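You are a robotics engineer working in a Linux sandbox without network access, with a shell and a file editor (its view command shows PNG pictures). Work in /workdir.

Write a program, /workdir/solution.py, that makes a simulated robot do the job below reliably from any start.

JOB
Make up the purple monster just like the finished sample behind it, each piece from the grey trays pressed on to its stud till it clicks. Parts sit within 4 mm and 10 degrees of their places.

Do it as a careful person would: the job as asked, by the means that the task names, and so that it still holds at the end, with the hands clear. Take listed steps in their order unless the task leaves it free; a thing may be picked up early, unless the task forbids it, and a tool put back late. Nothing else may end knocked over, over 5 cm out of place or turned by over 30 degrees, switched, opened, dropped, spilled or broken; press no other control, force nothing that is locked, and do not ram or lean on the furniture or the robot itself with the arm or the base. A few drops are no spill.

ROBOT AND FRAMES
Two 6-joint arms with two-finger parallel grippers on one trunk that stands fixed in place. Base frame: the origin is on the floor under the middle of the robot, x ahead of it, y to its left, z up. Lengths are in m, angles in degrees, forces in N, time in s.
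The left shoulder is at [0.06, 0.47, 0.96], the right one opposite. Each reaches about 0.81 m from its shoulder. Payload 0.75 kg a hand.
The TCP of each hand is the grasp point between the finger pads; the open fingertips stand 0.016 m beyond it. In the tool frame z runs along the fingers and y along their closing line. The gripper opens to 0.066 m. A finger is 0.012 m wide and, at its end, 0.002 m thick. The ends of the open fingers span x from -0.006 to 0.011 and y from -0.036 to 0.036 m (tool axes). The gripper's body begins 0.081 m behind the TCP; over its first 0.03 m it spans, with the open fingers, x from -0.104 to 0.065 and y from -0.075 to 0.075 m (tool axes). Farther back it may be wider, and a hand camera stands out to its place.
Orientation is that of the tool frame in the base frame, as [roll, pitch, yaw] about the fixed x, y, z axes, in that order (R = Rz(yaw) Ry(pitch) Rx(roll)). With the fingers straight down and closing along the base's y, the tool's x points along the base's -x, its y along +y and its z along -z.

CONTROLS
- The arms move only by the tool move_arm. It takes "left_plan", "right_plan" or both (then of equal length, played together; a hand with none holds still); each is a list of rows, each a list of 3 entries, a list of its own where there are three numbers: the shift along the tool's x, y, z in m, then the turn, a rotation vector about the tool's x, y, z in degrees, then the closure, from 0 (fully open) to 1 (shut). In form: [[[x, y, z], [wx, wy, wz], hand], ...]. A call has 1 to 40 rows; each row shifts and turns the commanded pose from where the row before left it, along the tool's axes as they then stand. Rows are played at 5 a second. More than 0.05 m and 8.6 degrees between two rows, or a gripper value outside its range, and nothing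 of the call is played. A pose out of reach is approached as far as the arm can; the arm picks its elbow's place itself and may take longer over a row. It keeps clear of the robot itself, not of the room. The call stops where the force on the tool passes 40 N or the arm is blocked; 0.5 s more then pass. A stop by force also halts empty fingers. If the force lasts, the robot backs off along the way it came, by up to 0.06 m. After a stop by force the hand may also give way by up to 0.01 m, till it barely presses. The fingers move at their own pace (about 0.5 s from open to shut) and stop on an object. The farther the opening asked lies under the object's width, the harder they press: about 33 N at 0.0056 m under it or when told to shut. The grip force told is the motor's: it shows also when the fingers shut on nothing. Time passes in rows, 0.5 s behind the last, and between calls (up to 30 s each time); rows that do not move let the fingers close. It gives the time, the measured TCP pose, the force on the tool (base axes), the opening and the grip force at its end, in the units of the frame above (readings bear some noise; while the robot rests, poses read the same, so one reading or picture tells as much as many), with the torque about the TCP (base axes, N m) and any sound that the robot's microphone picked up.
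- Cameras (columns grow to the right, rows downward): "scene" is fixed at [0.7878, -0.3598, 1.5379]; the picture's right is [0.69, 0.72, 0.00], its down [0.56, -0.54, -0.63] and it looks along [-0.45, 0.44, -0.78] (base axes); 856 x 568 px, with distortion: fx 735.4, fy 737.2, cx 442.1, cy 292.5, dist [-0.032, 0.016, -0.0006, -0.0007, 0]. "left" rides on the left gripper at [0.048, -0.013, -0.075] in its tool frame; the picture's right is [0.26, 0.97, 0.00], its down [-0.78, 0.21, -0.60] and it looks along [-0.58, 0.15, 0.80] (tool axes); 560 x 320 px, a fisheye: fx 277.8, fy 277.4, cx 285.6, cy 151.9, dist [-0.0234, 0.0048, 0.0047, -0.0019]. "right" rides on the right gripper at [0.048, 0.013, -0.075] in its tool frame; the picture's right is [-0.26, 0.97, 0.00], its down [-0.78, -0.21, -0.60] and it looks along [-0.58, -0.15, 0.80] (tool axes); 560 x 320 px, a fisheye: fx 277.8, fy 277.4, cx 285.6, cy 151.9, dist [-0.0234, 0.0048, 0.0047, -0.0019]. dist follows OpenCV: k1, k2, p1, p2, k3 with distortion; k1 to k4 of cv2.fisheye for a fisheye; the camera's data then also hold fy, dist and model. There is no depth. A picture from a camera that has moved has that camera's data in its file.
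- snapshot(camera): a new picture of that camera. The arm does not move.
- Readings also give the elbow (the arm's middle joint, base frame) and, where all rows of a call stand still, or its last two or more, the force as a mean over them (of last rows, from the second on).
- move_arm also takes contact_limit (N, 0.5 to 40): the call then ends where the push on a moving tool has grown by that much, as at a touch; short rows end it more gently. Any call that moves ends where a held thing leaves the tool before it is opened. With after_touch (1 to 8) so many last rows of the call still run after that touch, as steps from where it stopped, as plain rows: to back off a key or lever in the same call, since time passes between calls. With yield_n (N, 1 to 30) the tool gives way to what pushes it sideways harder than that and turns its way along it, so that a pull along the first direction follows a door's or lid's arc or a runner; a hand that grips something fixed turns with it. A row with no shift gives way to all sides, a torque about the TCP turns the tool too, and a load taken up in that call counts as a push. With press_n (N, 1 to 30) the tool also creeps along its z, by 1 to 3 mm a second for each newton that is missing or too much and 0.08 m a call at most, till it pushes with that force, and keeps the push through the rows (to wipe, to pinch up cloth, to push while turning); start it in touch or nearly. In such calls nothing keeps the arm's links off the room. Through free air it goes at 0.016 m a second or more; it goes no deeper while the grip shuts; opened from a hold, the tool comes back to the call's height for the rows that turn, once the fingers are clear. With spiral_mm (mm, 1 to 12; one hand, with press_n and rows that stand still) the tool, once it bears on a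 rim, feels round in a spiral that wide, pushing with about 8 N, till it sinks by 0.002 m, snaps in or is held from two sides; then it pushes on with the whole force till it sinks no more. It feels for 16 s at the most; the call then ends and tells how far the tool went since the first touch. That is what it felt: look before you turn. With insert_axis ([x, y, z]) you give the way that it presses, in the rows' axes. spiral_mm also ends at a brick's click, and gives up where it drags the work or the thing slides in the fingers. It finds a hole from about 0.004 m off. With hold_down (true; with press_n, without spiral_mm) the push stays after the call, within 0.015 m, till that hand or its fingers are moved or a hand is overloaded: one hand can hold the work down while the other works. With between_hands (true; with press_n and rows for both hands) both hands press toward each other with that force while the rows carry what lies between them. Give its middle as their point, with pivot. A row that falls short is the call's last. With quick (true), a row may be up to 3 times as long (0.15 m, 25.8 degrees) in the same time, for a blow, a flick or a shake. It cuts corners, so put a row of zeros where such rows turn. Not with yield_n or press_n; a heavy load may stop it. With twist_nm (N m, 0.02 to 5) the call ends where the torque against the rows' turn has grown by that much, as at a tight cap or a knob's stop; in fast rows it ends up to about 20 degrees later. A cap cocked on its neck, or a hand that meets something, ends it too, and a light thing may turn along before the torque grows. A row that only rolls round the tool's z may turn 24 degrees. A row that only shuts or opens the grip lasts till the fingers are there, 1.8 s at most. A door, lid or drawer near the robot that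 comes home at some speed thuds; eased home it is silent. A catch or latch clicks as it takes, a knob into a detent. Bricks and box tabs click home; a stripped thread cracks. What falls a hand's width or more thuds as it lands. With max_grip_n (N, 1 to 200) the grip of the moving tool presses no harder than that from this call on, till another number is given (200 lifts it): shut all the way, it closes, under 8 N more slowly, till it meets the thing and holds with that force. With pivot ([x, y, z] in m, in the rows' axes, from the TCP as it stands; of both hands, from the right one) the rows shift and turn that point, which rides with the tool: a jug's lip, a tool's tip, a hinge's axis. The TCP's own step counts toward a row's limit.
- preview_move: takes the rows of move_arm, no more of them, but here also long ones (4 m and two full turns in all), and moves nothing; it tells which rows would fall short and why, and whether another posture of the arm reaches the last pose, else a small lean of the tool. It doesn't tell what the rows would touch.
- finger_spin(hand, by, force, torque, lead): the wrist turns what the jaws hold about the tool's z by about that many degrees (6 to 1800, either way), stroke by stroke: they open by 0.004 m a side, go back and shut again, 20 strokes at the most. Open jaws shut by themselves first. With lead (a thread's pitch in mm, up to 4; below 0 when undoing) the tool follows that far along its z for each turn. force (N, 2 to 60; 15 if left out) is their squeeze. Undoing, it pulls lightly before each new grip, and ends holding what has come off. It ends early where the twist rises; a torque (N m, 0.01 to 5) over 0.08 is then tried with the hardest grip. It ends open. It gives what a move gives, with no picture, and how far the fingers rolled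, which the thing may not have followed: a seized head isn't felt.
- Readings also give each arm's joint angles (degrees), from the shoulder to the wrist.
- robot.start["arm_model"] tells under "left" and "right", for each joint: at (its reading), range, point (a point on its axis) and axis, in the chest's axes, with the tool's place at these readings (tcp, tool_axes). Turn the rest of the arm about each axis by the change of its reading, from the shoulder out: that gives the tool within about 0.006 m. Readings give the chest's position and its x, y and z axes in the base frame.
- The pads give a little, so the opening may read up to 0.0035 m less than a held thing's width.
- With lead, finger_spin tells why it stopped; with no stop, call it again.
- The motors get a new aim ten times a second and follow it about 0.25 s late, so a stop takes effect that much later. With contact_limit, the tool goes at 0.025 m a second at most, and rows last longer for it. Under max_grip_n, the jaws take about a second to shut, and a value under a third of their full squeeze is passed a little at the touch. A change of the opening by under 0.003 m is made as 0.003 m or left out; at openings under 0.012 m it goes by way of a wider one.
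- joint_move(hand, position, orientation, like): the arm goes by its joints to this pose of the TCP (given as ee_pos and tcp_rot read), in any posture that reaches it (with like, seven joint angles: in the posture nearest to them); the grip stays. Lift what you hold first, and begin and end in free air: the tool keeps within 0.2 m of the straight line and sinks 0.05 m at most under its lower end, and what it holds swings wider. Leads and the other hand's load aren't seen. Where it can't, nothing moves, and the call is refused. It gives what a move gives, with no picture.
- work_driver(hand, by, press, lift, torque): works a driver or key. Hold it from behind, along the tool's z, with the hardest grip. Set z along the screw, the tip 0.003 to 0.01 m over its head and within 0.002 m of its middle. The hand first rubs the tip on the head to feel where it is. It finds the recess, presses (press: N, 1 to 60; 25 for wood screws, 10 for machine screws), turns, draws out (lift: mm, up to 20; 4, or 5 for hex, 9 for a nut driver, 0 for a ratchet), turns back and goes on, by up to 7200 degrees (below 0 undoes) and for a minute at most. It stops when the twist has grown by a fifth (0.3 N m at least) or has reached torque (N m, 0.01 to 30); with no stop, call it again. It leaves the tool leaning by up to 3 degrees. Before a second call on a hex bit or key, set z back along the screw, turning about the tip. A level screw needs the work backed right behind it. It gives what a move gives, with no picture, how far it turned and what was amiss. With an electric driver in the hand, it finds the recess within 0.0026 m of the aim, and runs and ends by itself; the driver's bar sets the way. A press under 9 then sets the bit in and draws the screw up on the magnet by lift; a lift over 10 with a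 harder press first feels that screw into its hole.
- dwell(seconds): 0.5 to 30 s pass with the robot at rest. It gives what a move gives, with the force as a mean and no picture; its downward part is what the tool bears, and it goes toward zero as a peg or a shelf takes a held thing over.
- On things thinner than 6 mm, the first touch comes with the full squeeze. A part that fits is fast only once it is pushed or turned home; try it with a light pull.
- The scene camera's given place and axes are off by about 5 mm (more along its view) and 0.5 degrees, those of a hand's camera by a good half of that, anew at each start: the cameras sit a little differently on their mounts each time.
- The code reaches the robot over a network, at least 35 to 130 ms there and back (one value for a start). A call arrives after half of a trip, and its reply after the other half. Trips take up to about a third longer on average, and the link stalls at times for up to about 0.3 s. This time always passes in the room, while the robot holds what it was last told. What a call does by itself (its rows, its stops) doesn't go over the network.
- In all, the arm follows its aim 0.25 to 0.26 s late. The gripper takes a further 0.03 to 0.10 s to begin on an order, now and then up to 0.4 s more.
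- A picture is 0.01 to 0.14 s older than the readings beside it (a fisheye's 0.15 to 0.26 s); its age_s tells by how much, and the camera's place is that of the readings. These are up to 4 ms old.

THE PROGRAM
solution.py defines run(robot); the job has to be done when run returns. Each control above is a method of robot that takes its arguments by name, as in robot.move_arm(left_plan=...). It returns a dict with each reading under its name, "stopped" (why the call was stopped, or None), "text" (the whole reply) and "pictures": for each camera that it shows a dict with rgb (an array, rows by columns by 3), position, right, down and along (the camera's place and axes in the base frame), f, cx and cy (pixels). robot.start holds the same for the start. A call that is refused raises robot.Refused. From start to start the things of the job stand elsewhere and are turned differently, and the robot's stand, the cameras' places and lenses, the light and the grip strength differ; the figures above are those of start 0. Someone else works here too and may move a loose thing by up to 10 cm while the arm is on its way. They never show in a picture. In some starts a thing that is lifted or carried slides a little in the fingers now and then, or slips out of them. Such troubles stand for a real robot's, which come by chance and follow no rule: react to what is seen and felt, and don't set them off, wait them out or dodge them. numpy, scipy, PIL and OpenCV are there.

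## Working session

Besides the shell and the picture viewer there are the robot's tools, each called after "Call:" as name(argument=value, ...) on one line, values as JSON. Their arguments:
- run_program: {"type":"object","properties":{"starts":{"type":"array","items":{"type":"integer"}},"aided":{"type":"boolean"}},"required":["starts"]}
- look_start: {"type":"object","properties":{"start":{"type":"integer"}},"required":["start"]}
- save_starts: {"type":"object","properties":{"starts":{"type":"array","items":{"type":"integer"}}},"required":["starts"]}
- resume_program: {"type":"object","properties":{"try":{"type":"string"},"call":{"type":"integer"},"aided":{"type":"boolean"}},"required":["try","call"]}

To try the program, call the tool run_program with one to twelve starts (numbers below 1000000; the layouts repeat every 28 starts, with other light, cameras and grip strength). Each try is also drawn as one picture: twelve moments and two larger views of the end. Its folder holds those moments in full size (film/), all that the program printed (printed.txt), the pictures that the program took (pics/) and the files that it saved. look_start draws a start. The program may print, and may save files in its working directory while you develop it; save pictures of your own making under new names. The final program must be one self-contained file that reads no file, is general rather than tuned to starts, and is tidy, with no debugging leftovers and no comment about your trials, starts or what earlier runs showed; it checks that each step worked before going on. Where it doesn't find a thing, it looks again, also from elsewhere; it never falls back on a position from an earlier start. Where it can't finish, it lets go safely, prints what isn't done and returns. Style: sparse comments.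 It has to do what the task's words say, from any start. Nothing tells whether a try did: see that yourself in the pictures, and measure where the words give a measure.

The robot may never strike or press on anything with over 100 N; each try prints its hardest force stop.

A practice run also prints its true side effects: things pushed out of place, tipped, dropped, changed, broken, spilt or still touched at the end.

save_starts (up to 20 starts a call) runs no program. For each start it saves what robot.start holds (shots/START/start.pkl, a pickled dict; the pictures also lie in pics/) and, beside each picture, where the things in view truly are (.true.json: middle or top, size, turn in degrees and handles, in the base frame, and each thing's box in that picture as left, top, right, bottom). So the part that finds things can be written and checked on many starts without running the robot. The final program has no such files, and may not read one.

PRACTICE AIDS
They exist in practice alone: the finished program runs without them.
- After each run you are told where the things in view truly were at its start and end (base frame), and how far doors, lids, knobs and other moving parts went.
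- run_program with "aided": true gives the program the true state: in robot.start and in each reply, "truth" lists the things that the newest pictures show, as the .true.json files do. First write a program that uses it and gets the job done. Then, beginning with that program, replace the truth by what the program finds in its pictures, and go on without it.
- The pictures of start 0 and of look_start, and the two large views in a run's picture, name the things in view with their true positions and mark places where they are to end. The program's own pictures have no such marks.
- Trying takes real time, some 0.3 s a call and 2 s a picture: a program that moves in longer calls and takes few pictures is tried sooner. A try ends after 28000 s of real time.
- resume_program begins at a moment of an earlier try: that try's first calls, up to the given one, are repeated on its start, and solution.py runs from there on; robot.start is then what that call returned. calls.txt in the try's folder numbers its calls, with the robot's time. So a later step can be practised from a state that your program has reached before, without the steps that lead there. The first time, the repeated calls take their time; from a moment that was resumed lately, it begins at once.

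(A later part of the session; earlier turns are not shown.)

```bash
cd /workdir; ls; wc -l src/*.py; cat src/a_geometry.py src/b_vision.py
```

```text
build.py
dev
old
pics
runs
shots
solution.py
src
start0
tmp
  275 src/a_geometry.py
  133 src/b_vision.py
  110 src/c_belief.py
  237 src/d_arm.py
  173 src/e_things.py
  191 src/f_sight.py
  138 src/g_world.py
  323 src/h_plan.py
  320 src/i_job.py
 1900 total
"""Builds the purple monster from the pieces in the grey trays."""
from contextlib import suppress
from functools import cached_property, partial
from itertools import combinations, product

import cv2
import numpy as np
from scipy.spatial import ConvexHull
from scipy.spatial.distance import cdist
from scipy.spatial.transform import Rotation

MM = 1e-3
DEG = np.pi / 180
EX, EY, EZ = np.eye(3)
DOWN = np.diag([-1.0, 1.0, -1.0])
TABLE_Z = 0.75
TRAY_Z = 0.754


# ---------------------------------------------------------------- geometry

def norm(v):
    return np.linalg.norm(v, axis=-1)


def unit(v):
    return v / (norm(v)[..., None] + 1e-12)


def turn(vector):
    return cv2.Rodrigues(np.asarray(vector, float))[0]


def turn_of(R):
    return Rotation.from_matrix(R[:3, :3]).as_rotvec()


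def pose(R=np.eye(3), p=(0, 0, 0)):
    T = np.eye(4)
    T[:3, :3], T[:3, 3] = R, p
    return T


def inverse(T):
    return pose(T[:3, :3].T, -T[:3, :3].T @ T[:3, 3])


def apply(T, X):
    return np.asarray(X) @ T[:3, :3].T + T[:3, 3]


def shifted(T, offset):
    return pose(T[:3, :3], T[:3, 3] + offset)


def adjoint(T):
    A = np.zeros((6, 6))
    A[:3, :3] = A[3:, 3:] = T[:3, :3]
    A[3:, :3] = np.cross(T[:3, 3], T[:3, :3].T).T
    return A


def axes_along(z):
    """A rotation whose z axis is z and whose y axis is level."""
    y = unit(np.cross(EZ, z)) if abs(z[2]) < 0.999 else EY
    x = unit(np.cross(y, z))
    return np.c_[x, np.cross(z, x), z]


def lean(direction, tilt):
    """The hand with its fingers tilted from straight down toward a direction, which its camera looks along too."""
    return turn(EZ * direction) @ turn(-EY * tilt) @ DOWN


def heading(v):
    return np.arctan2(v[1], v[0])


def level(angle):
    return np.array([np.cos(angle), np.sin(angle), 0])


def wrap(angle):
    return (angle + np.pi) % (2 * np.pi) - np.pi


def swing(axis, a, b):
    """The angle about an axis that takes a toward b."""
    return np.arctan2(np.linalg.det([axis, a, b]), a @ b - (axis @ a) * (axis @ b))


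def aligned(R, own, wanted):
    """The rotation nearest to R that turns its own direction into the wanted one."""
    normal = unit(np.cross(R @ own, wanted) + 1e-9 * R[:, 1])
    return turn(normal * swing(normal, R @ own, wanted)) @ R


def between(A, B, share):
    R = turn(turn_of(B[:3, :3] @ A[:3, :3].T) * share) @ A[:3, :3]
    return pose(R, A[:3, 3] + (B[:3, 3] - A[:3, 3]) * share)


def apart(A, B):
    return norm(A[:3, 3] - B[:3, 3]), norm(turn_of(A[:3, :3].T @ B[:3, :3]))


def stepped(A, B, length, angle):
    """Poses from A to B in steps of no more than this length and angle; A is left out."""
    count = int(np.max(np.divide(apart(A, B), (length, angle)))) + 1
    return [between(A, B, (k + 1) / count) for k in range(count)]


def spheres(points, radius):
    return np.c_[np.reshape(points, (-1, 3)), np.broadcast_to(radius, len(points))]


def moved(T, balls):
    return np.hstack([apply(T, balls[:, :3]), balls[:, 3:]])


def gap_between(balls, others):
    return (cdist(balls[:, :3], others[:, :3]) - balls[:, 3:] - others[:, 3]).min(initial=1.0)


def revolve(profile, n):
    """Points of a body turned about z; the profile lists (z, radius) in mm."""
    z, r = np.array(profile, float).T * MM
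    a = np.arange(n) * 2 * np.pi / n
    return np.c_[np.outer(r, np.cos(a)).ravel(), np.outer(r, np.sin(a)).ravel(), np.repeat(z, n)]


def corners(xs, ys, zs):
    return np.array([(x, y, z) for x in xs for y in ys for z in zs]) * MM


class Solid:
    """A convex part, in the frame of its owner; one with a facing is a small mark, seen only from that side."""

    def __init__(self, points, colours=(), rough=None, noise=0.5, facing=None):
        self.points, self.colours, self.noise, self.facing = points, tuple(colours), noise, facing
        self.planes = np.unique(ConvexHull(points if rough is None else rough).equations.round(6), axis=0)
        self.centre = (points.min(0) + points.max(0)) / 2
        self.radius = norm(points - self.centre).max()

    def hides(self, eye, X, margin, beyond=False):
        """Which of the sight lines from eye to the points X pass through this part."""
        hidden = np.zeros(len(X), bool)
        near = norm(np.cross(unit(X - eye), self.centre - eye)) < self.radius + margin
        if near.any():
            slope = (X[near] - eye) @ self.planes[:, :3].T + 1e-12
            t = (margin - self.planes[:, :3] @ eye - self.planes[:, 3]) / slope
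            enter = np.where(slope < 0, t, 0).max(1)
            hidden[near] = enter < np.minimum(np.where(slope > 0, t, 9).min(1), 9 if beyond else 1)
        return hidden

    def faces(self, toward):
        return self.facing is None or toward @ self.facing > (-0.1 if self.colours == ('black',) else 0.2)

    def outside(self, X):
        return (self.planes[:, :3] @ X.reshape(-1, 3).T + self.planes[:, 3:]).max(0).reshape(X.shape[:-1])

    @cached_property
    def balls(self):
        """Small spheres strewn over a part with few corners."""
        X = np.concatenate([np.linspace(a, b, 8) for a, b in combinations(self.points, 2)])
        return spheres(X[np.unique((X / 0.012).round(), axis=0, return_index=True)[1]], 4 * MM)


# ---------------------------------------------------------------- shapes

# Outlines of the pieces in mm, from the socket to the far end.
PROFILES = {
    'leg': [(.3, 7.9), (.4, 10.6), (2.3, 12.6), (5, 13.3), (48, 13.2), (51.7, 13.5), (55, 12.2), (57.8, 9.8),
            (59.5, 6.6), (60.3, 3.3), (60.7, .3)],
    'arm': [(.3, 5.9), (.5, 8), (1.9, 9.6), (4, 10.3), (47, 10.6), (49.7, 10), (52.1, 8.8), (54.1, 7.1),
            (55.3, 4.8), (56, 2.4), (56.5, .3)],
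    'horn': [(0, 6), (1.1, 8.2), (4, 9.9), (8, 10.5), (16, 10.3), (24.2, 8.7), (32.1, 5.5), (38.8, 1.9), (40.9, .4)],
    'ear': [(.2, 5.9), (1, 8.2), (3, 11), (7.8, 12.4), (13, 12.6), (16.5, 11.8), (19.7, 10.4), (22.4, 8.4),
            (24.3, 5.7), (25.4, 2.9), (26, .3)],
    'big eye': [(.3, 5.7), (2.5, 8.5), (5.2, 10.8), (8.5, 12.7), (12.3, 13), (15.8, 11.6), (18.7, 9.4),
                (21.3, 6.9), (23, 3.6), (23.5, .3)],
    'small eye': [(.3, 5.3), (4.7, 7.7), (6.9, 9.3), (9.7, 10.1), (12.5, 9.9), (15.1, 8.9), (17.2, 7.1),
                  (19, 5.1), (20.1, 2.7), (20.5, .3)],
    'nose': [(.4, 5.1), (3.4, 7.6), (5.5, 8.5), (7.9, 8.8), (10.3, 8.5), (12.5, 7.7), (14.5, 6.4), (15.8, 4.4),
             (16.7, 2.3), (17, .3)],
    'button': [(0, 8.5), (1.5, 9.5), (10.5, 9.8), (12, 8.5)],
}

CUFFS = {'leg': 43, 'arm': 40}
PUPILS = {'big eye': (22, 3.6), 'small eye': (19.6, 3.4)}
RING = (-0.3, 6.7)

# The sample: each piece's kind and colours, and its stud on the body (mm; y toward the head, z up).
DESIGN = {
    'yellow-handed arm': ('arm', ('purple', 'yellow'), (-58.7, -16.9, 20.7), -EX),
    'red-handed arm': ('arm', ('purple', 'red'), (58.7, -16.9, 20.7), EX),
    'red-footed leg': ('leg', ('teal', 'red'), (-25, -71.8, 20.7), -EY),
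    'yellow-footed leg': ('leg', ('teal', 'yellow'), (25, -71.8, 20.7), -EY),
    'first horn': ('horn', ('yellow',), (-25.1, 71.8, 20.7), EY),
    'second horn': ('horn', ('yellow',), (25.1, 71.8, 20.7), EY),
    'first ear': ('ear', ('green',), (-58.7, 35.5, 20.7), -EX),
    'second ear': ('ear', ('green',), (58.7, 35.5, 20.7), EX),
    'blue button': ('button', ('blue',), (-19.05, -42.6, 45), EZ),
    'orange button': ('button', ('orange',), (19.05, -42.6, 45), EZ),
    'nose': ('nose', ('pink',), (0, 5.6, 45), EZ),
    'big eye': ('big eye', ('white',), (0, 40.8, 45), EZ),
    'first small eye': ('small eye', ('white',), (-34.1, 29.6, 44.6), EZ),
    'second small eye': ('small eye', ('white',), (34.1, 29.6, 44.6), EZ),
}
PIN_LENGTH = 7.2 * MM


def stud_pose(name):
    return pose(axes_along(DESIGN[name][3]), np.array(DESIGN[name][2]) * MM)


def cushion(around, rings):
    def power(x, e):
        return np.sign(x) * np.abs(x) ** e

    def spread(a, e):
        return np.arctan2(power(np.sin(a), e), power(np.cos(a), e))

    u, w = np.meshgrid(spread(np.arange(around) * 2 * np.pi / around, 2.2),
                       spread(np.linspace(-1.55, 1.55, rings), 1.4))
    ring = power(np.cos(w.ravel()), 0.48)
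    return np.c_[57.26 * ring * power(np.cos(u.ravel()), 0.17), 71.53 * ring * power(np.sin(u.ravel()), 0.17),
                 20.69 + 22.16 * power(np.sin(w.ravel()), 0.48)] * MM


def turned(profile, colours, T=np.eye(4), **options):
    return Solid(apply(T, revolve(profile, 32)), colours, apply(T, revolve(profile, 10)), **options)


def stud_solids(name):
    T = stud_pose(name)
    return [turned(profile, ['not purple'], T, noise=0.4, facing=T[:3, 2])
            for profile in ([(-1.2, 6.7), (0, 6.4)], [(0, 2.77), (5.9, 2.77), (7.2, 1.57)])]


def piece_solids(kind, colours, T=np.eye(4)):
    profile = PROFILES[kind]
    if kind in CUFFS:
        cuff = [(CUFFS[kind], np.interp(CUFFS[kind], *np.array(profile).T))]
        return [turned([p for p in profile if p < cuff[0]] + cuff, colours[:1], T),
                turned(cuff + [p for p in profile if p > cuff[0]], colours[1:], T, noise=0.7)]
    return [turned(profile, colours, T, noise=0.8 if kind in PUPILS else 0.5)]


def piece_marks(kind):
    marks = [turned([(RING[0], RING[1]), (RING[0] + 0.6, RING[1])], ['white'], noise=0.6, facing=-EZ)]
    if kind in PUPILS:
        z, r = PUPILS[kind]
        marks.append(turned([(z + r * np.sin(a), r * np.cos(a)) for a in np.linspace(-0.6, 1.5, 7)], ['black'], facing=EZ))
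    return marks


def finger_solids(side):
    """One finger with its carriage, measured from the middle of its pad's face."""
    blade = np.r_[corners((-2, 7.85), (.1, 2.4), [16.9]), corners((-23.7, 20.7), (6, 27.8), [-45])]
    carriage = corners((-28, 22), (4, 50), (-42, -85))
    return [Solid(blade * [1, side, 1], ['dark'], noise=0.4), Solid(carriage * [1, side, 1])]


def tray_solid():
    bend = [np.sign(level(a)) * [118, 78, 0] + 12 * level(a) for a in (np.arange(24) + 0.5) * 15 * DEG]
    return Solid(np.r_[np.array(bend) + 10 * EZ, np.array(bend) * [0.985, 0.98, 1]] * MM, ['grey'], noise=2.0)


CUSHION = Solid(cushion(64, 21), ['purple'], cushion(24, 9), noise=1.0)
FINGERTIP = corners((-2, 7.85), [0], [16.9])
FINGERS = {side: finger_solids(side) for side in (-1, 1)}
HOUSING = [Solid(corners((-30, 30), (-75, 75), (-78, -135))),
           Solid(np.r_[corners((-104, 65), (-40, 40), [-72]), corners((-150, 65), (-40, 40), (-110, -170))]),
           Solid(corners((-45, 45), (-45, 45), (-130, -260)))]


# ---------------------------------------------------------------- pictures

# hue, hue tolerance, least saturation
HUES = {'purple': (269, 24, .36), 'teal': (177, 18, .45), 'yellow': (45, 11, .52), 'red': (1, 12, .48),
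        'green': (83, 20, .45), 'pink': (335, 14, .40), 'blue': (221, 12, .48), 'orange': (20, 10, .55)}
SEEN = 0.42
NEARBY = np.mgrid[-2:3, -2:3].T
CHROMA = np.array([[1, -1, 0], [.577, .577, -1.155], [.2, .2, .2]], np.float32)


def sample(image, U):
    U = U.astype(np.float32)
    return cv2.remap(image, U[..., 0], U[..., 1], cv2.INTER_LINEAR, borderMode=cv2.BORDER_REPLICATE)


def told_pose(picture):
    axes = np.c_[picture['right'], picture['down'], picture['along']]
    return pose(Rotation.from_matrix(axes).as_matrix(), picture['position'])


class View:
    """One picture with its lens; points are in the camera's frame."""

    def __init__(self, picture):
        self.fisheye = picture.get('model') == 'fisheye'
        self.focus = np.array([picture['f'], picture.get('fy', picture['f'])])
        self.middle = np.array([picture['cx'], picture['cy']])
        self.dist = np.array(picture.get('dist', np.zeros(5)), float)
        self.rgb = cv2.GaussianBlur(picture['rgb'].astype(np.float32) / 255, (0, 0), 0.6)
        self.hsv = cv2.split(cv2.cvtColor(self.rgb, cv2.COLOR_RGB2HSV))
        self.size = np.array(self.rgb.shape[1::-1])
        self.masks = {}

    def swell(self, angle):
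        return 1 + sum(k * angle ** (2 * i + 2) for i, k in enumerate(self.dist[:4]))

    def project(self, Y):
        if self.fisheye:
            r = norm(Y[..., :2]) + 1e-12
            angle = np.minimum(np.arctan2(r, Y[..., 2]), 1.35)
            return self.middle + self.focus * Y[..., :2] * (angle * self.swell(angle) / r)[..., None]
        x = Y[..., :2] / np.maximum(Y[..., 2:], 1e-3)
        r2 = np.minimum((x * x).sum(-1), 1)[..., None]
        skew = self.dist[[3, 2]]
        x = x * (1 + self.dist[0] * r2 + self.dist[1] * r2 ** 2 + 2 * (x @ skew)[..., None]) + r2 * skew
        return self.middle + self.focus * x

    def rays(self, U):
        x = (np.atleast_2d(U) - self.middle) / self.focus
        if self.fisheye:
            angle = r = norm(x) + 1e-12
            for _ in range(5):
                angle = r / self.swell(angle)
            return np.c_[x * (np.sin(angle) / r)[:, None], np.cos(angle)]
        return unit(np.c_[cv2.undistortPoints(x[:, None], np.eye(3), self.dist)[:, 0], np.ones(len(x))])

    def within(self, U, border=5):
        return ((U > border) & (U < self.size - 1 - border)).all(-1)

    def mask(self, *colours):
        """Where the colours are; for white and black a brightness, in which a step of 1 is a clear edge."""
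        if colours not in self.masks:
            hue, saturation, value = self.hsv
            if len(colours) > 1:
                m = np.max([self.mask(c) for c in colours], 0)
            elif colours[0] == 'not purple':
                m = 1 - self.mask('purple')
            elif colours[0] == 'dark':
                m = (value < 0.5) & (saturation < 0.35)
            elif colours[0] == 'white':
                m = np.log(np.maximum(value * (1 - 1.7 * saturation), 0) + 0.12) / 0.45
            elif colours[0] == 'black':
                m = -np.log(value + 0.05) / 0.6
            elif colours[0] == 'grey':
                red, _, blue = cv2.split(self.rgb)
                m = (red < 0.7 * np.percentile(red, 88)) & (red < 1.12 * blue) & (saturation < 0.5)
            else:
                middle, tolerance, least = HUES[colours[0]]
                m = (np.abs((hue - middle + 180) % 360 - 180) < tolerance) & (saturation > least) & (value > 0.14)
            self.masks[colours] = m.astype(np.float32)
        return self.masks[colours]

    def outline(self, solid, T):
        """Points of the solid on its outline, their pixels and the outward normals there."""
        Y = apply(T, solid.points)
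        flat = Y @ axes_along(unit(apply(T, solid.centre)))
        if flat[:, 2].min() < 0.005:
            return np.zeros((0, 3)), np.zeros((0, 2)), np.zeros((0, 2))
        ring = cv2.convexHull((1000 * flat[:, :2] / flat[:, 2:]).astype(np.float32), returnPoints=False)[:, 0]
        ring = np.r_[ring, ring[0]]
        run = np.r_[0, np.cumsum(norm(np.diff(unit(Y[ring]), axis=0)))]
        count = int(np.clip(run[-1] * self.focus[0] / 2, 12, 240))
        at = np.arange(count) * run[-1] / count
        X = np.stack([np.interp(at, run, solid.points[ring, k]) for k in range(3)], 1)
        U = self.project(apply(T, X))
        N = unit(np.roll(U, -1, 0) - np.roll(U, 1, 0))[:, ::-1] * [1, -1]
        return X, U, N * np.sign(((U - U.mean(0)) * N).sum())

    def strips(self, image, U, N, steps):
        P = U[:, None] + N[:, None] * steps[:, None]
        along = (N[:, ::-1] * [-1, 1])[:, None]
        return (sample(image, P - along) + sample(image, P) + sample(image, P + along)) / 3

    def edges(self, colours, U, N, reach):
        """Where the colours end along each normal, to a fraction of a pixel, and which of these are clear."""
        steps = np.arange(-reach - 4, reach + 4.1, 0.5)
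        total = np.pad(np.cumsum(self.strips(self.mask(*colours), U, N, steps), 1), ((0, 0), (1, 0)))
        j = np.arange(8, len(steps) - 8)
        score = (2 * total[:, j] - total[:, j - 8] - total[:, j + 8]) / 8
        best = np.argmax(score / np.maximum(score.max(1), 1)[:, None] - 0.15 * (steps[j] / reach) ** 2, 1)
        E = U + N * (steps[j][best] - 0.25)[:, None]
        for _ in range(2):
            c = self.strips(self.rgb, E, N, np.arange(-4, 4.1, 0.5))
            if colours[0] not in ('white', 'black', 'grey', 'dark'):
                c = c @ CHROMA.T
            outer = c[:, -4:].mean(1)
            step = c[:, :4].mean(1) - outer
            share = np.einsum('ijk,ik->ij', c[:, 4:-4] - outer[:, None], step) / (norm(step)[:, None] ** 2 + 1e-9)
            E = E + N * (np.clip(share, -0.1, 1.1).sum(1) / 2 - 2.25)[:, None]
        return E, (score[np.arange(len(U)), best] > 0.55) & (norm(step) > 0.06) & self.within(E)

    def planes(self, E, N):
        """Normals of the planes through the lens that touch the outline at E."""
        M = unit(np.cross(self.rays(E), self.rays(E + N[:, ::-1] * [-1, 1])))
        return M * np.sign((M * self.rays(E + N)).sum(1))[:, None]

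    def match(self, colours, U, N, shifts, depth):
        """How well an outline parts its colours from the rest, at each shift."""
        P = U[None] + shifts[:, None]
        mask = self.mask(*colours)
        return (np.clip(sample(mask, P - N * depth) - sample(mask, P + N * depth), -1, 1) * self.within(P, 0)).mean(1)
```

```bash
cd /workdir; cat src/c_belief.py src/d_arm.py
```

```text
# ---------------------------------------------------------------- belief

class Belief:
    """One Kalman filter over the arms' errors, the cameras' mounts and the poses of all things."""

    def __init__(self):
        self.P = np.zeros((0, 0))
        self.members = []

    def add(self, member, spread):
        index = len(self.P) + np.arange(len(spread))
        self.P = np.pad(self.P, (0, len(spread)))
        self.P[index, index] = np.square(spread)
        self.members.append(member)
        return index

    def fade(self, index, share, covariance):
        self.P[index] *= np.reshape(share, (-1, 1))
        self.P[:, index] *= share
        self.P[np.ix_(index, index)] += covariance

    def save(self):
        return self.P.copy(), [dict(vars(member)) for member in self.members]

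    def restore(self, saved):
        self.P = saved[0].copy()
        for member, state in zip(self.members, saved[1]):
            vars(member).update(state)

    def fit(self, measure, rounds):
        """measure(round) gives the information matrix and gradient of a measurement at the present estimate."""
        total = np.zeros(len(self.P))
        for k in range(rounds):
            H, g = measure(k)
            after = np.linalg.solve(np.eye(len(H)) + self.P @ H, self.P)
            step = after @ (H @ total - g) - total
            total += step
            for member in self.members:
                member.step(step[member.index])
        self.P = (after + after.T) / 2


class Numbers:
    def __init__(self, belief, values, spread):
        self.values = np.array(values, float)
        self.index = belief.add(self, spread)

    def step(self, change):
        self.values = self.values + change


def spread(degrees, mm):
    return np.r_[np.ones(3) * degrees * DEG, np.ones(3) * mm * MM]


class Frame:
    """An uncertain pose on a parent frame; its errors are a turn and a shift in its own axes."""

    def __init__(self, belief, T, errors, parent=None):
        self.belief, self.T, self.parent = belief, T, parent
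        self.index = belief.add(self, errors)

    def step(self, change):
        self.T = self.T @ pose(turn(change[:3]), change[3:])

    def linear(self):
        """The pose in the room and its twist for each error in the belief."""
        T, J = self.parent.linear() if self.parent else (np.eye(4), np.zeros((6, len(self.belief.P))))
        T = T @ self.T
        J[:, self.index] += adjoint(T)
        return T, J

    @property
    def world(self):
        return self.parent.world @ self.T if self.parent else self.T

    def loosen(self, errors, keep=1.0):
        """Adds errors that are given in the parent's axes; keep is the share of the old ones that stays."""
        A = adjoint(pose(self.T[:3, :3].T)) * errors
        self.belief.fade(self.index, keep, A @ A.T)

    def put(self, T, errors, parent=None):
        self.T, self.parent = T, parent
        self.loosen(errors, 0.0)

    def hang_on(self, parent):
        T, J = self.linear()
        self.T, self.parent = T, parent
        if parent:
            above, moves = parent.linear()
            self.T, J = inverse(above) @ T, J - moves
        F = np.eye(len(self.belief.P))
        F[self.index] = adjoint(inverse(T)) @ J
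        self.belief.P = F @ self.belief.P @ F.T

    def tie(self, points, normals, offsets, error, other=None):
        """Tells the belief that these points of the frame lie on these planes of the other frame, or of the room."""
        def measure(_):
            T, J = self.linear()
            if other:
                above, moves = other.linear()
                T, J = inverse(above) @ T, adjoint(inverse(above)) @ (J - moves)
            X = apply(T, points)
            A = np.c_[np.cross(X, normals), normals] @ J / error
            return A.T @ A, A.T @ ((X * normals).sum(1) - offsets) / error

        normals = np.array(normals, float)
        self.belief.fit(measure, 2)


# ---------------------------------------------------------------- arms

JOINTS = [0, 1, 3, 4, 5, 6]
FULL_WIDTH = 0.066
STIFFNESS = np.array([2.3, 4.5, 4.5, 1.2, 2, 1.2]) / DEG
USABLE = np.array([(-150, 150), (-95, 66), (21, 165), (-125, 125), (6, 120), (-168, 168)]).T * DEG


class Trouble(Exception):
    """A step did not work; the job returns to a safe state and tries again."""


class Chain:
    """An arm's nominal kinematics."""

    def __init__(self, start, side):
        model = start['arm_model'][side]
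        chest = np.array([0, 0, start['chest position'][2]])
        self.zero = np.radians(model['at'])[JOINTS]
        self.points = np.array(model['point'])[JOINTS] + chest
        self.axes = unit(np.array(model['axis'])[JOINTS])
        self.tool = pose(Rotation.from_matrix(np.array(model['tool_axes']).T).as_matrix(), model['tcp'] + chest)

    def forward(self, q):
        """The tool's pose, and each joint's axis and a point on it."""
        R, p, axes, points = np.eye(3), np.zeros(3), [], []
        for axis, point, angle in zip(self.axes, self.points, q - self.zero):
            axes.append(R @ axis)
            points.append(R @ point + p)
            R = R @ turn(axis * angle)
            p = points[-1] - R @ point
        return pose(R, p) @ self.tool, np.array(axes), np.array(points)

    def jacobian(self, q):
        T, axes, points = self.forward(q)
        return T, np.r_[axes.T, np.cross(axes, T[:3, 3] - points).T]

    def solve(self, goal):
        """The joint angles for a pose, with the elbow up and the wrist bent forward; None if it is out of reach."""
        a, p, G = self.axes, self.points, goal @ inverse(self.tool)
        upper, fore, wrist = p[2] - p[1], p[4] - p[2], apply(G, p[4])
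        bend = (norm(wrist - p[1]) ** 2 - upper @ upper - fore @ fore) / (2 * norm(upper) * norm(fore))
        if abs(bend) >= 1:
            return None
        waist = swing(a[0], p[4] - p[0], wrist - p[0])
        elbow = np.arccos(bend) - swing(a[2], upper, fore)
        shoulder = swing(a[1], upper + turn(a[2] * elbow) @ fore, (wrist - p[1]) @ turn(a[0] * waist))
        R = (turn(a[0] * waist) @ turn(a[1] * shoulder) @ turn(a[2] * elbow)).T @ G[:3, :3]
        pitch = np.arccos(np.clip(a[3] @ R @ a[5], -1, 1)) - swing(a[4], a[3], a[5])
        forearm = swing(a[3], turn(a[4] * pitch) @ a[5], R @ a[5])
        roll = swing(a[5], a[4], R @ a[4] @ turn(a[3] * forearm) @ turn(a[4] * pitch))
        return wrap(self.zero + [waist, shoulder, elbow, forearm, pitch, roll])

    def read(self, T, rough):
        """The joint angles that best agree with a pose and with rough angles."""
        weight = np.r_[[600] * 3, [1e4] * 3, [600] * 6]
        F, J = self.jacobian(rough)
        error = np.r_[turn_of(T[:3, :3] @ F[:3, :3].T), T[:3, 3] - F[:3, 3], np.zeros(6)]
        return rough + np.linalg.lstsq(np.r_[J, np.eye(6)] * weight[:, None], error * weight, rcond=None)[0]

    def weight(self, q):
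        """The torque of gravity on each joint."""
        T, axes, points = self.forward(q)
        centres = np.array([(points[1] + points[2]) / 2, (points[2] + points[4]) / 2, apply(T, [-0.01, 0, -0.12])])
        borne = np.array([[0.8], [0.75], [0.8]]) * (np.arange(6) < [[2], [3], [6]])
        moment = borne.T @ centres - borne.sum(0)[:, None] * points
        return 9.81 * (axes[:, 1] * moment[:, 0] - axes[:, 0] * moment[:, 1])


def hand_parts(width):
    return [(solid, EY * side * width / 2) for side in (-1, 1) for solid in FINGERS[side]]


class Arm:
    """An arm as a frame of the belief, at its true TCP, with the means to move it."""

    def __init__(self, robot, belief, side):
        self.robot, self.belief, self.side = robot, belief, side
        self.chain = Chain(robot.start, side)
        self.shoulder = self.chain.points[1]
        self.base = Frame(belief, pose(p=self.shoulder), spread(0.6, 5))
        self.bend = Numbers(belief, np.r_[np.zeros(6), .0, .05, .07, .3, 1, 0, np.zeros(6)] * DEG,
                            np.r_[1.5, 1.5, 1.5, 3.5, 3, 3, 0, .1, .15, .7, 1, 1, 0, 0, .1, .3, .3, .3] * DEG)
        self.wobble = Frame(belief, pose(), spread(0.12, 0.4))
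        self.q = np.radians(robot.start[side + '_joint angles'])[JOINTS]
        self.take(robot.start)
        self.aim, self.command = self.q, self.chain.forward(self.q)[0]
        mount = inverse(self.command) @ told_pose(robot.start['pictures'][side])
        self.camera = Frame(belief, mount, spread(0.3, 2.5), self)
        self.in_step = self.parked = False
        self.other = self.load = None
        self.grip = 0.0
        self.drag = np.zeros((2, 6))
        self.way = np.ones(6, int)

    def take(self, reply):
        self.reply = reply
        R = Rotation.from_euler('xyz', reply[self.side + '_tcp_rot'], degrees=True).as_matrix()
        rough = np.radians(reply[self.side + '_joint angles'])[JOINTS]
        q = self.chain.read(pose(R, reply[self.side + '_ee_pos']), rough)
        share = np.exp(-np.abs(q - self.q).sum() / (60 * DEG))
        self.wobble.T = between(pose(), self.wobble.T, share)
        self.wobble.loosen(spread(0.12, 0.4) * np.sqrt(1 - share ** 2), share)
        self.q = q
        self.width = reply[self.side + '_grip_width']
        self.clicked = 'snap' in str(reply.get('heard', ''))

    def bending(self, q):
        load = self.chain.weight(q)
        return np.hstack([np.eye(6), np.diag(load), np.diag(np.tanh(load / 0.1))])

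    def posture(self, q):
        """The tool's true pose at these readings, and spheres along the arm's two long links."""
        T, _, points = self.chain.forward(q + self.bending(q) @ self.bend.values)
        B = self.base.T @ pose(p=-self.shoulder)
        links = np.r_[np.linspace(points[1], points[2], 7), np.linspace(points[2], points[4], 8)]
        return B @ T @ self.wobble.T, spheres(apply(B, links), 0.05)

    @property
    def world(self):
        return self.posture(self.q)[0]

    def linear(self):
        G = self.bending(self.q)
        T, axes, points = self.chain.forward(self.q + G @ self.bend.values)
        B = self.base.T @ pose(p=-self.shoulder)
        T = B @ T @ self.wobble.T
        J = np.zeros((6, len(self.belief.P)))
        J[:, self.base.index] = adjoint(self.base.T)
        J[:, self.bend.index] = adjoint(B) @ np.r_[axes.T, np.cross(points, axes).T] @ G
        J[:, self.wobble.index] = adjoint(T)
        return T, J

    def solve(self, T, slack=0.0):
        """The readings at which the tool truly has the pose T, or None if the arm can't hold it well."""
        q = bent = self.chain.solve(shifted(inverse(self.base.T) @ T @ inverse(self.wobble.T), self.shoulder))
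        if bent is not None:
            for _ in range(3):
                q = bent - self.bending(q) @ self.bend.values
            if np.all((q > USABLE[0] - slack) & (q < USABLE[1] + slack)):
                return q
        return None

    def reach(self, T):
        q = self.solve(T, 5 * DEG)
        if q is None:
            raise Trouble(f'the {self.side} arm does not reach')
        return q

    def balls(self, q, width):
        T, links = self.posture(q)
        parts = hand_parts(width) + [(solid, np.zeros(3)) for solid in HOUSING]
        return np.concatenate([links] + [moved(T @ pose(p=offset), solid.balls) for solid, offset in parts])

    def lead(self, q, way):
        """How far ahead of q the motors must be aimed for each joint to get there moving this way (-1 to 1)."""
        droop = -self.chain.weight(q) * np.array([0, .19, .17, .2, .2, .2]) * DEG
        return droop + self.drag.mean(0) + way * (self.friction(q) + (self.drag[1] - self.drag[0]) / 2)

    def friction(self, q):
        return (np.r_[.18, [.15] * 5] + np.array([0, .1, .08, 0, 0, 0]) * np.abs(self.chain.weight(q))) * DEG

    def play(self, aims, opening=None, still=0):
        """Sends the motors through these joint angles."""
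        if opening is not None:
            self.grip = float(np.clip(1 - opening / FULL_WIDTH, 0, 1))
        rows = []
        for q in aims:
            for T in stepped(self.command, self.chain.forward(q)[0], 0.04, 8 * DEG):
                step = inverse(self.command) @ T
                shift, spin = step[:3, 3].round(4), np.degrees(turn_of(step)).round(1)
                rows.append([shift.tolist(), spin.tolist(), self.grip])
                self.command = self.command @ pose(turn(spin * DEG), shift)
            self.aim, self.parked = q, False
        rows += [[[0, 0, 0], [0, 0, 0], self.grip]] * still
        for k in range(0, len(rows), 40):
            self.take(self.robot.move_arm(**{self.side + '_plan': rows[k:k + 40]}))
            if self.reply['stopped']:
                self.aim, self.command, self.in_step = self.q, self.chain.forward(self.q)[0], False
                raise Trouble(f'the {self.side} arm stopped: {self.reply["stopped"]}')

    def jump(self, q):
        """Goes a short way by the joints, in free air; the robot's aim is exactly known afterwards."""
        aim = q + self.lead(q, 0)
        T = self.chain.forward(aim)[0]
        self.take(self.robot.joint_move(hand=self.side, position=T[:3, 3].tolist(),
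                                        orientation=Rotation.from_matrix(T[:3, :3]).as_euler('xyz', True).tolist(),
                                        like=np.insert(np.degrees(aim), 2, 0).tolist()))
        self.aim, self.command, self.in_step = aim, T, True

    def follow(self, path, opening=None):
        """Moves through these readings."""
        steps = np.diff([self.q] + list(path), axis=0)
        ways = np.clip(steps / (0.1 * DEG), -1, 1)
        aims = [q + self.lead(q, way) for q, way in zip(path, ways)]
        self.play(aims + [path[-1] + self.lead(path[-1], 0.6 * ways[-1])], opening, still=2)

    def move(self, *goals, step=0.02, opening=None):
        """Moves along straight lines through true poses."""
        legs = zip((self.world,) + goals, goals)
        self.follow([self.reach(T) for A, B in legs for T in stepped(A, B, step, 6 * DEG)], opening)

    def rates(self, q, direction):
        """The joints' turn for each metre that the tool shifts along a direction."""
        J = self.chain.jacobian(q)[1] * np.r_[[0.2] * 3, [1] * 3][:, None]
        return np.linalg.solve(J.T @ J + 1e-4 * np.eye(6), J[3:].T @ direction)

    def give(self, force, point):
        """How far the joints give way to a force at a point of the tool."""
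        _, axes, points = self.chain.forward(self.q)
        return np.cross(axes, apply(self.world, point) - points) @ force / STIFFNESS

    def creep(self, aims):
        """Plays joint angles and then rocks the hand a little, which makes the robot take up small changes of aim."""
        rocked = aims[-1] - np.r_[np.zeros(5), self.way[5] * DEG]
        self.play(list(aims) + [rocked, aims[-1]] * 2)

    def arrive(self, T, direction, point=np.zeros(3), tolerance=0.6 * MM, tries=4):
        """Comes to T along a direction, every joint's play taken up; returns how far the point is off."""
        q = self.reach(T)
        self.way = np.where(self.rates(q, direction) < 0, -1, 1)
        for _ in range(tries):
            aim = q + self.lead(q, self.way)
            run_up = self.way * (2.4 * self.friction(q) + 0.25 * DEG)
            self.creep([aim - share * run_up for share in (1, 1, 0.66, 0.33, 0)])
            error = apply(self.world, point) - apply(T, point)
            if norm(error) < 8 * MM:
                self.drag[(self.way + 1) // 2, range(6)] += 0.6 * np.clip(q - self.q, -0.5 * DEG, 0.5 * DEG)
                self.drag = np.clip(self.drag, -0.8 * DEG, 0.8 * DEG)
            if norm(np.cross(error, direction)) < tolerance and abs(error @ direction) < 1.2 * MM:
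                break
        return norm(error)

    def look(self):
        return View(self.robot.snapshot(camera=self.side)['pictures'][self.side])
```

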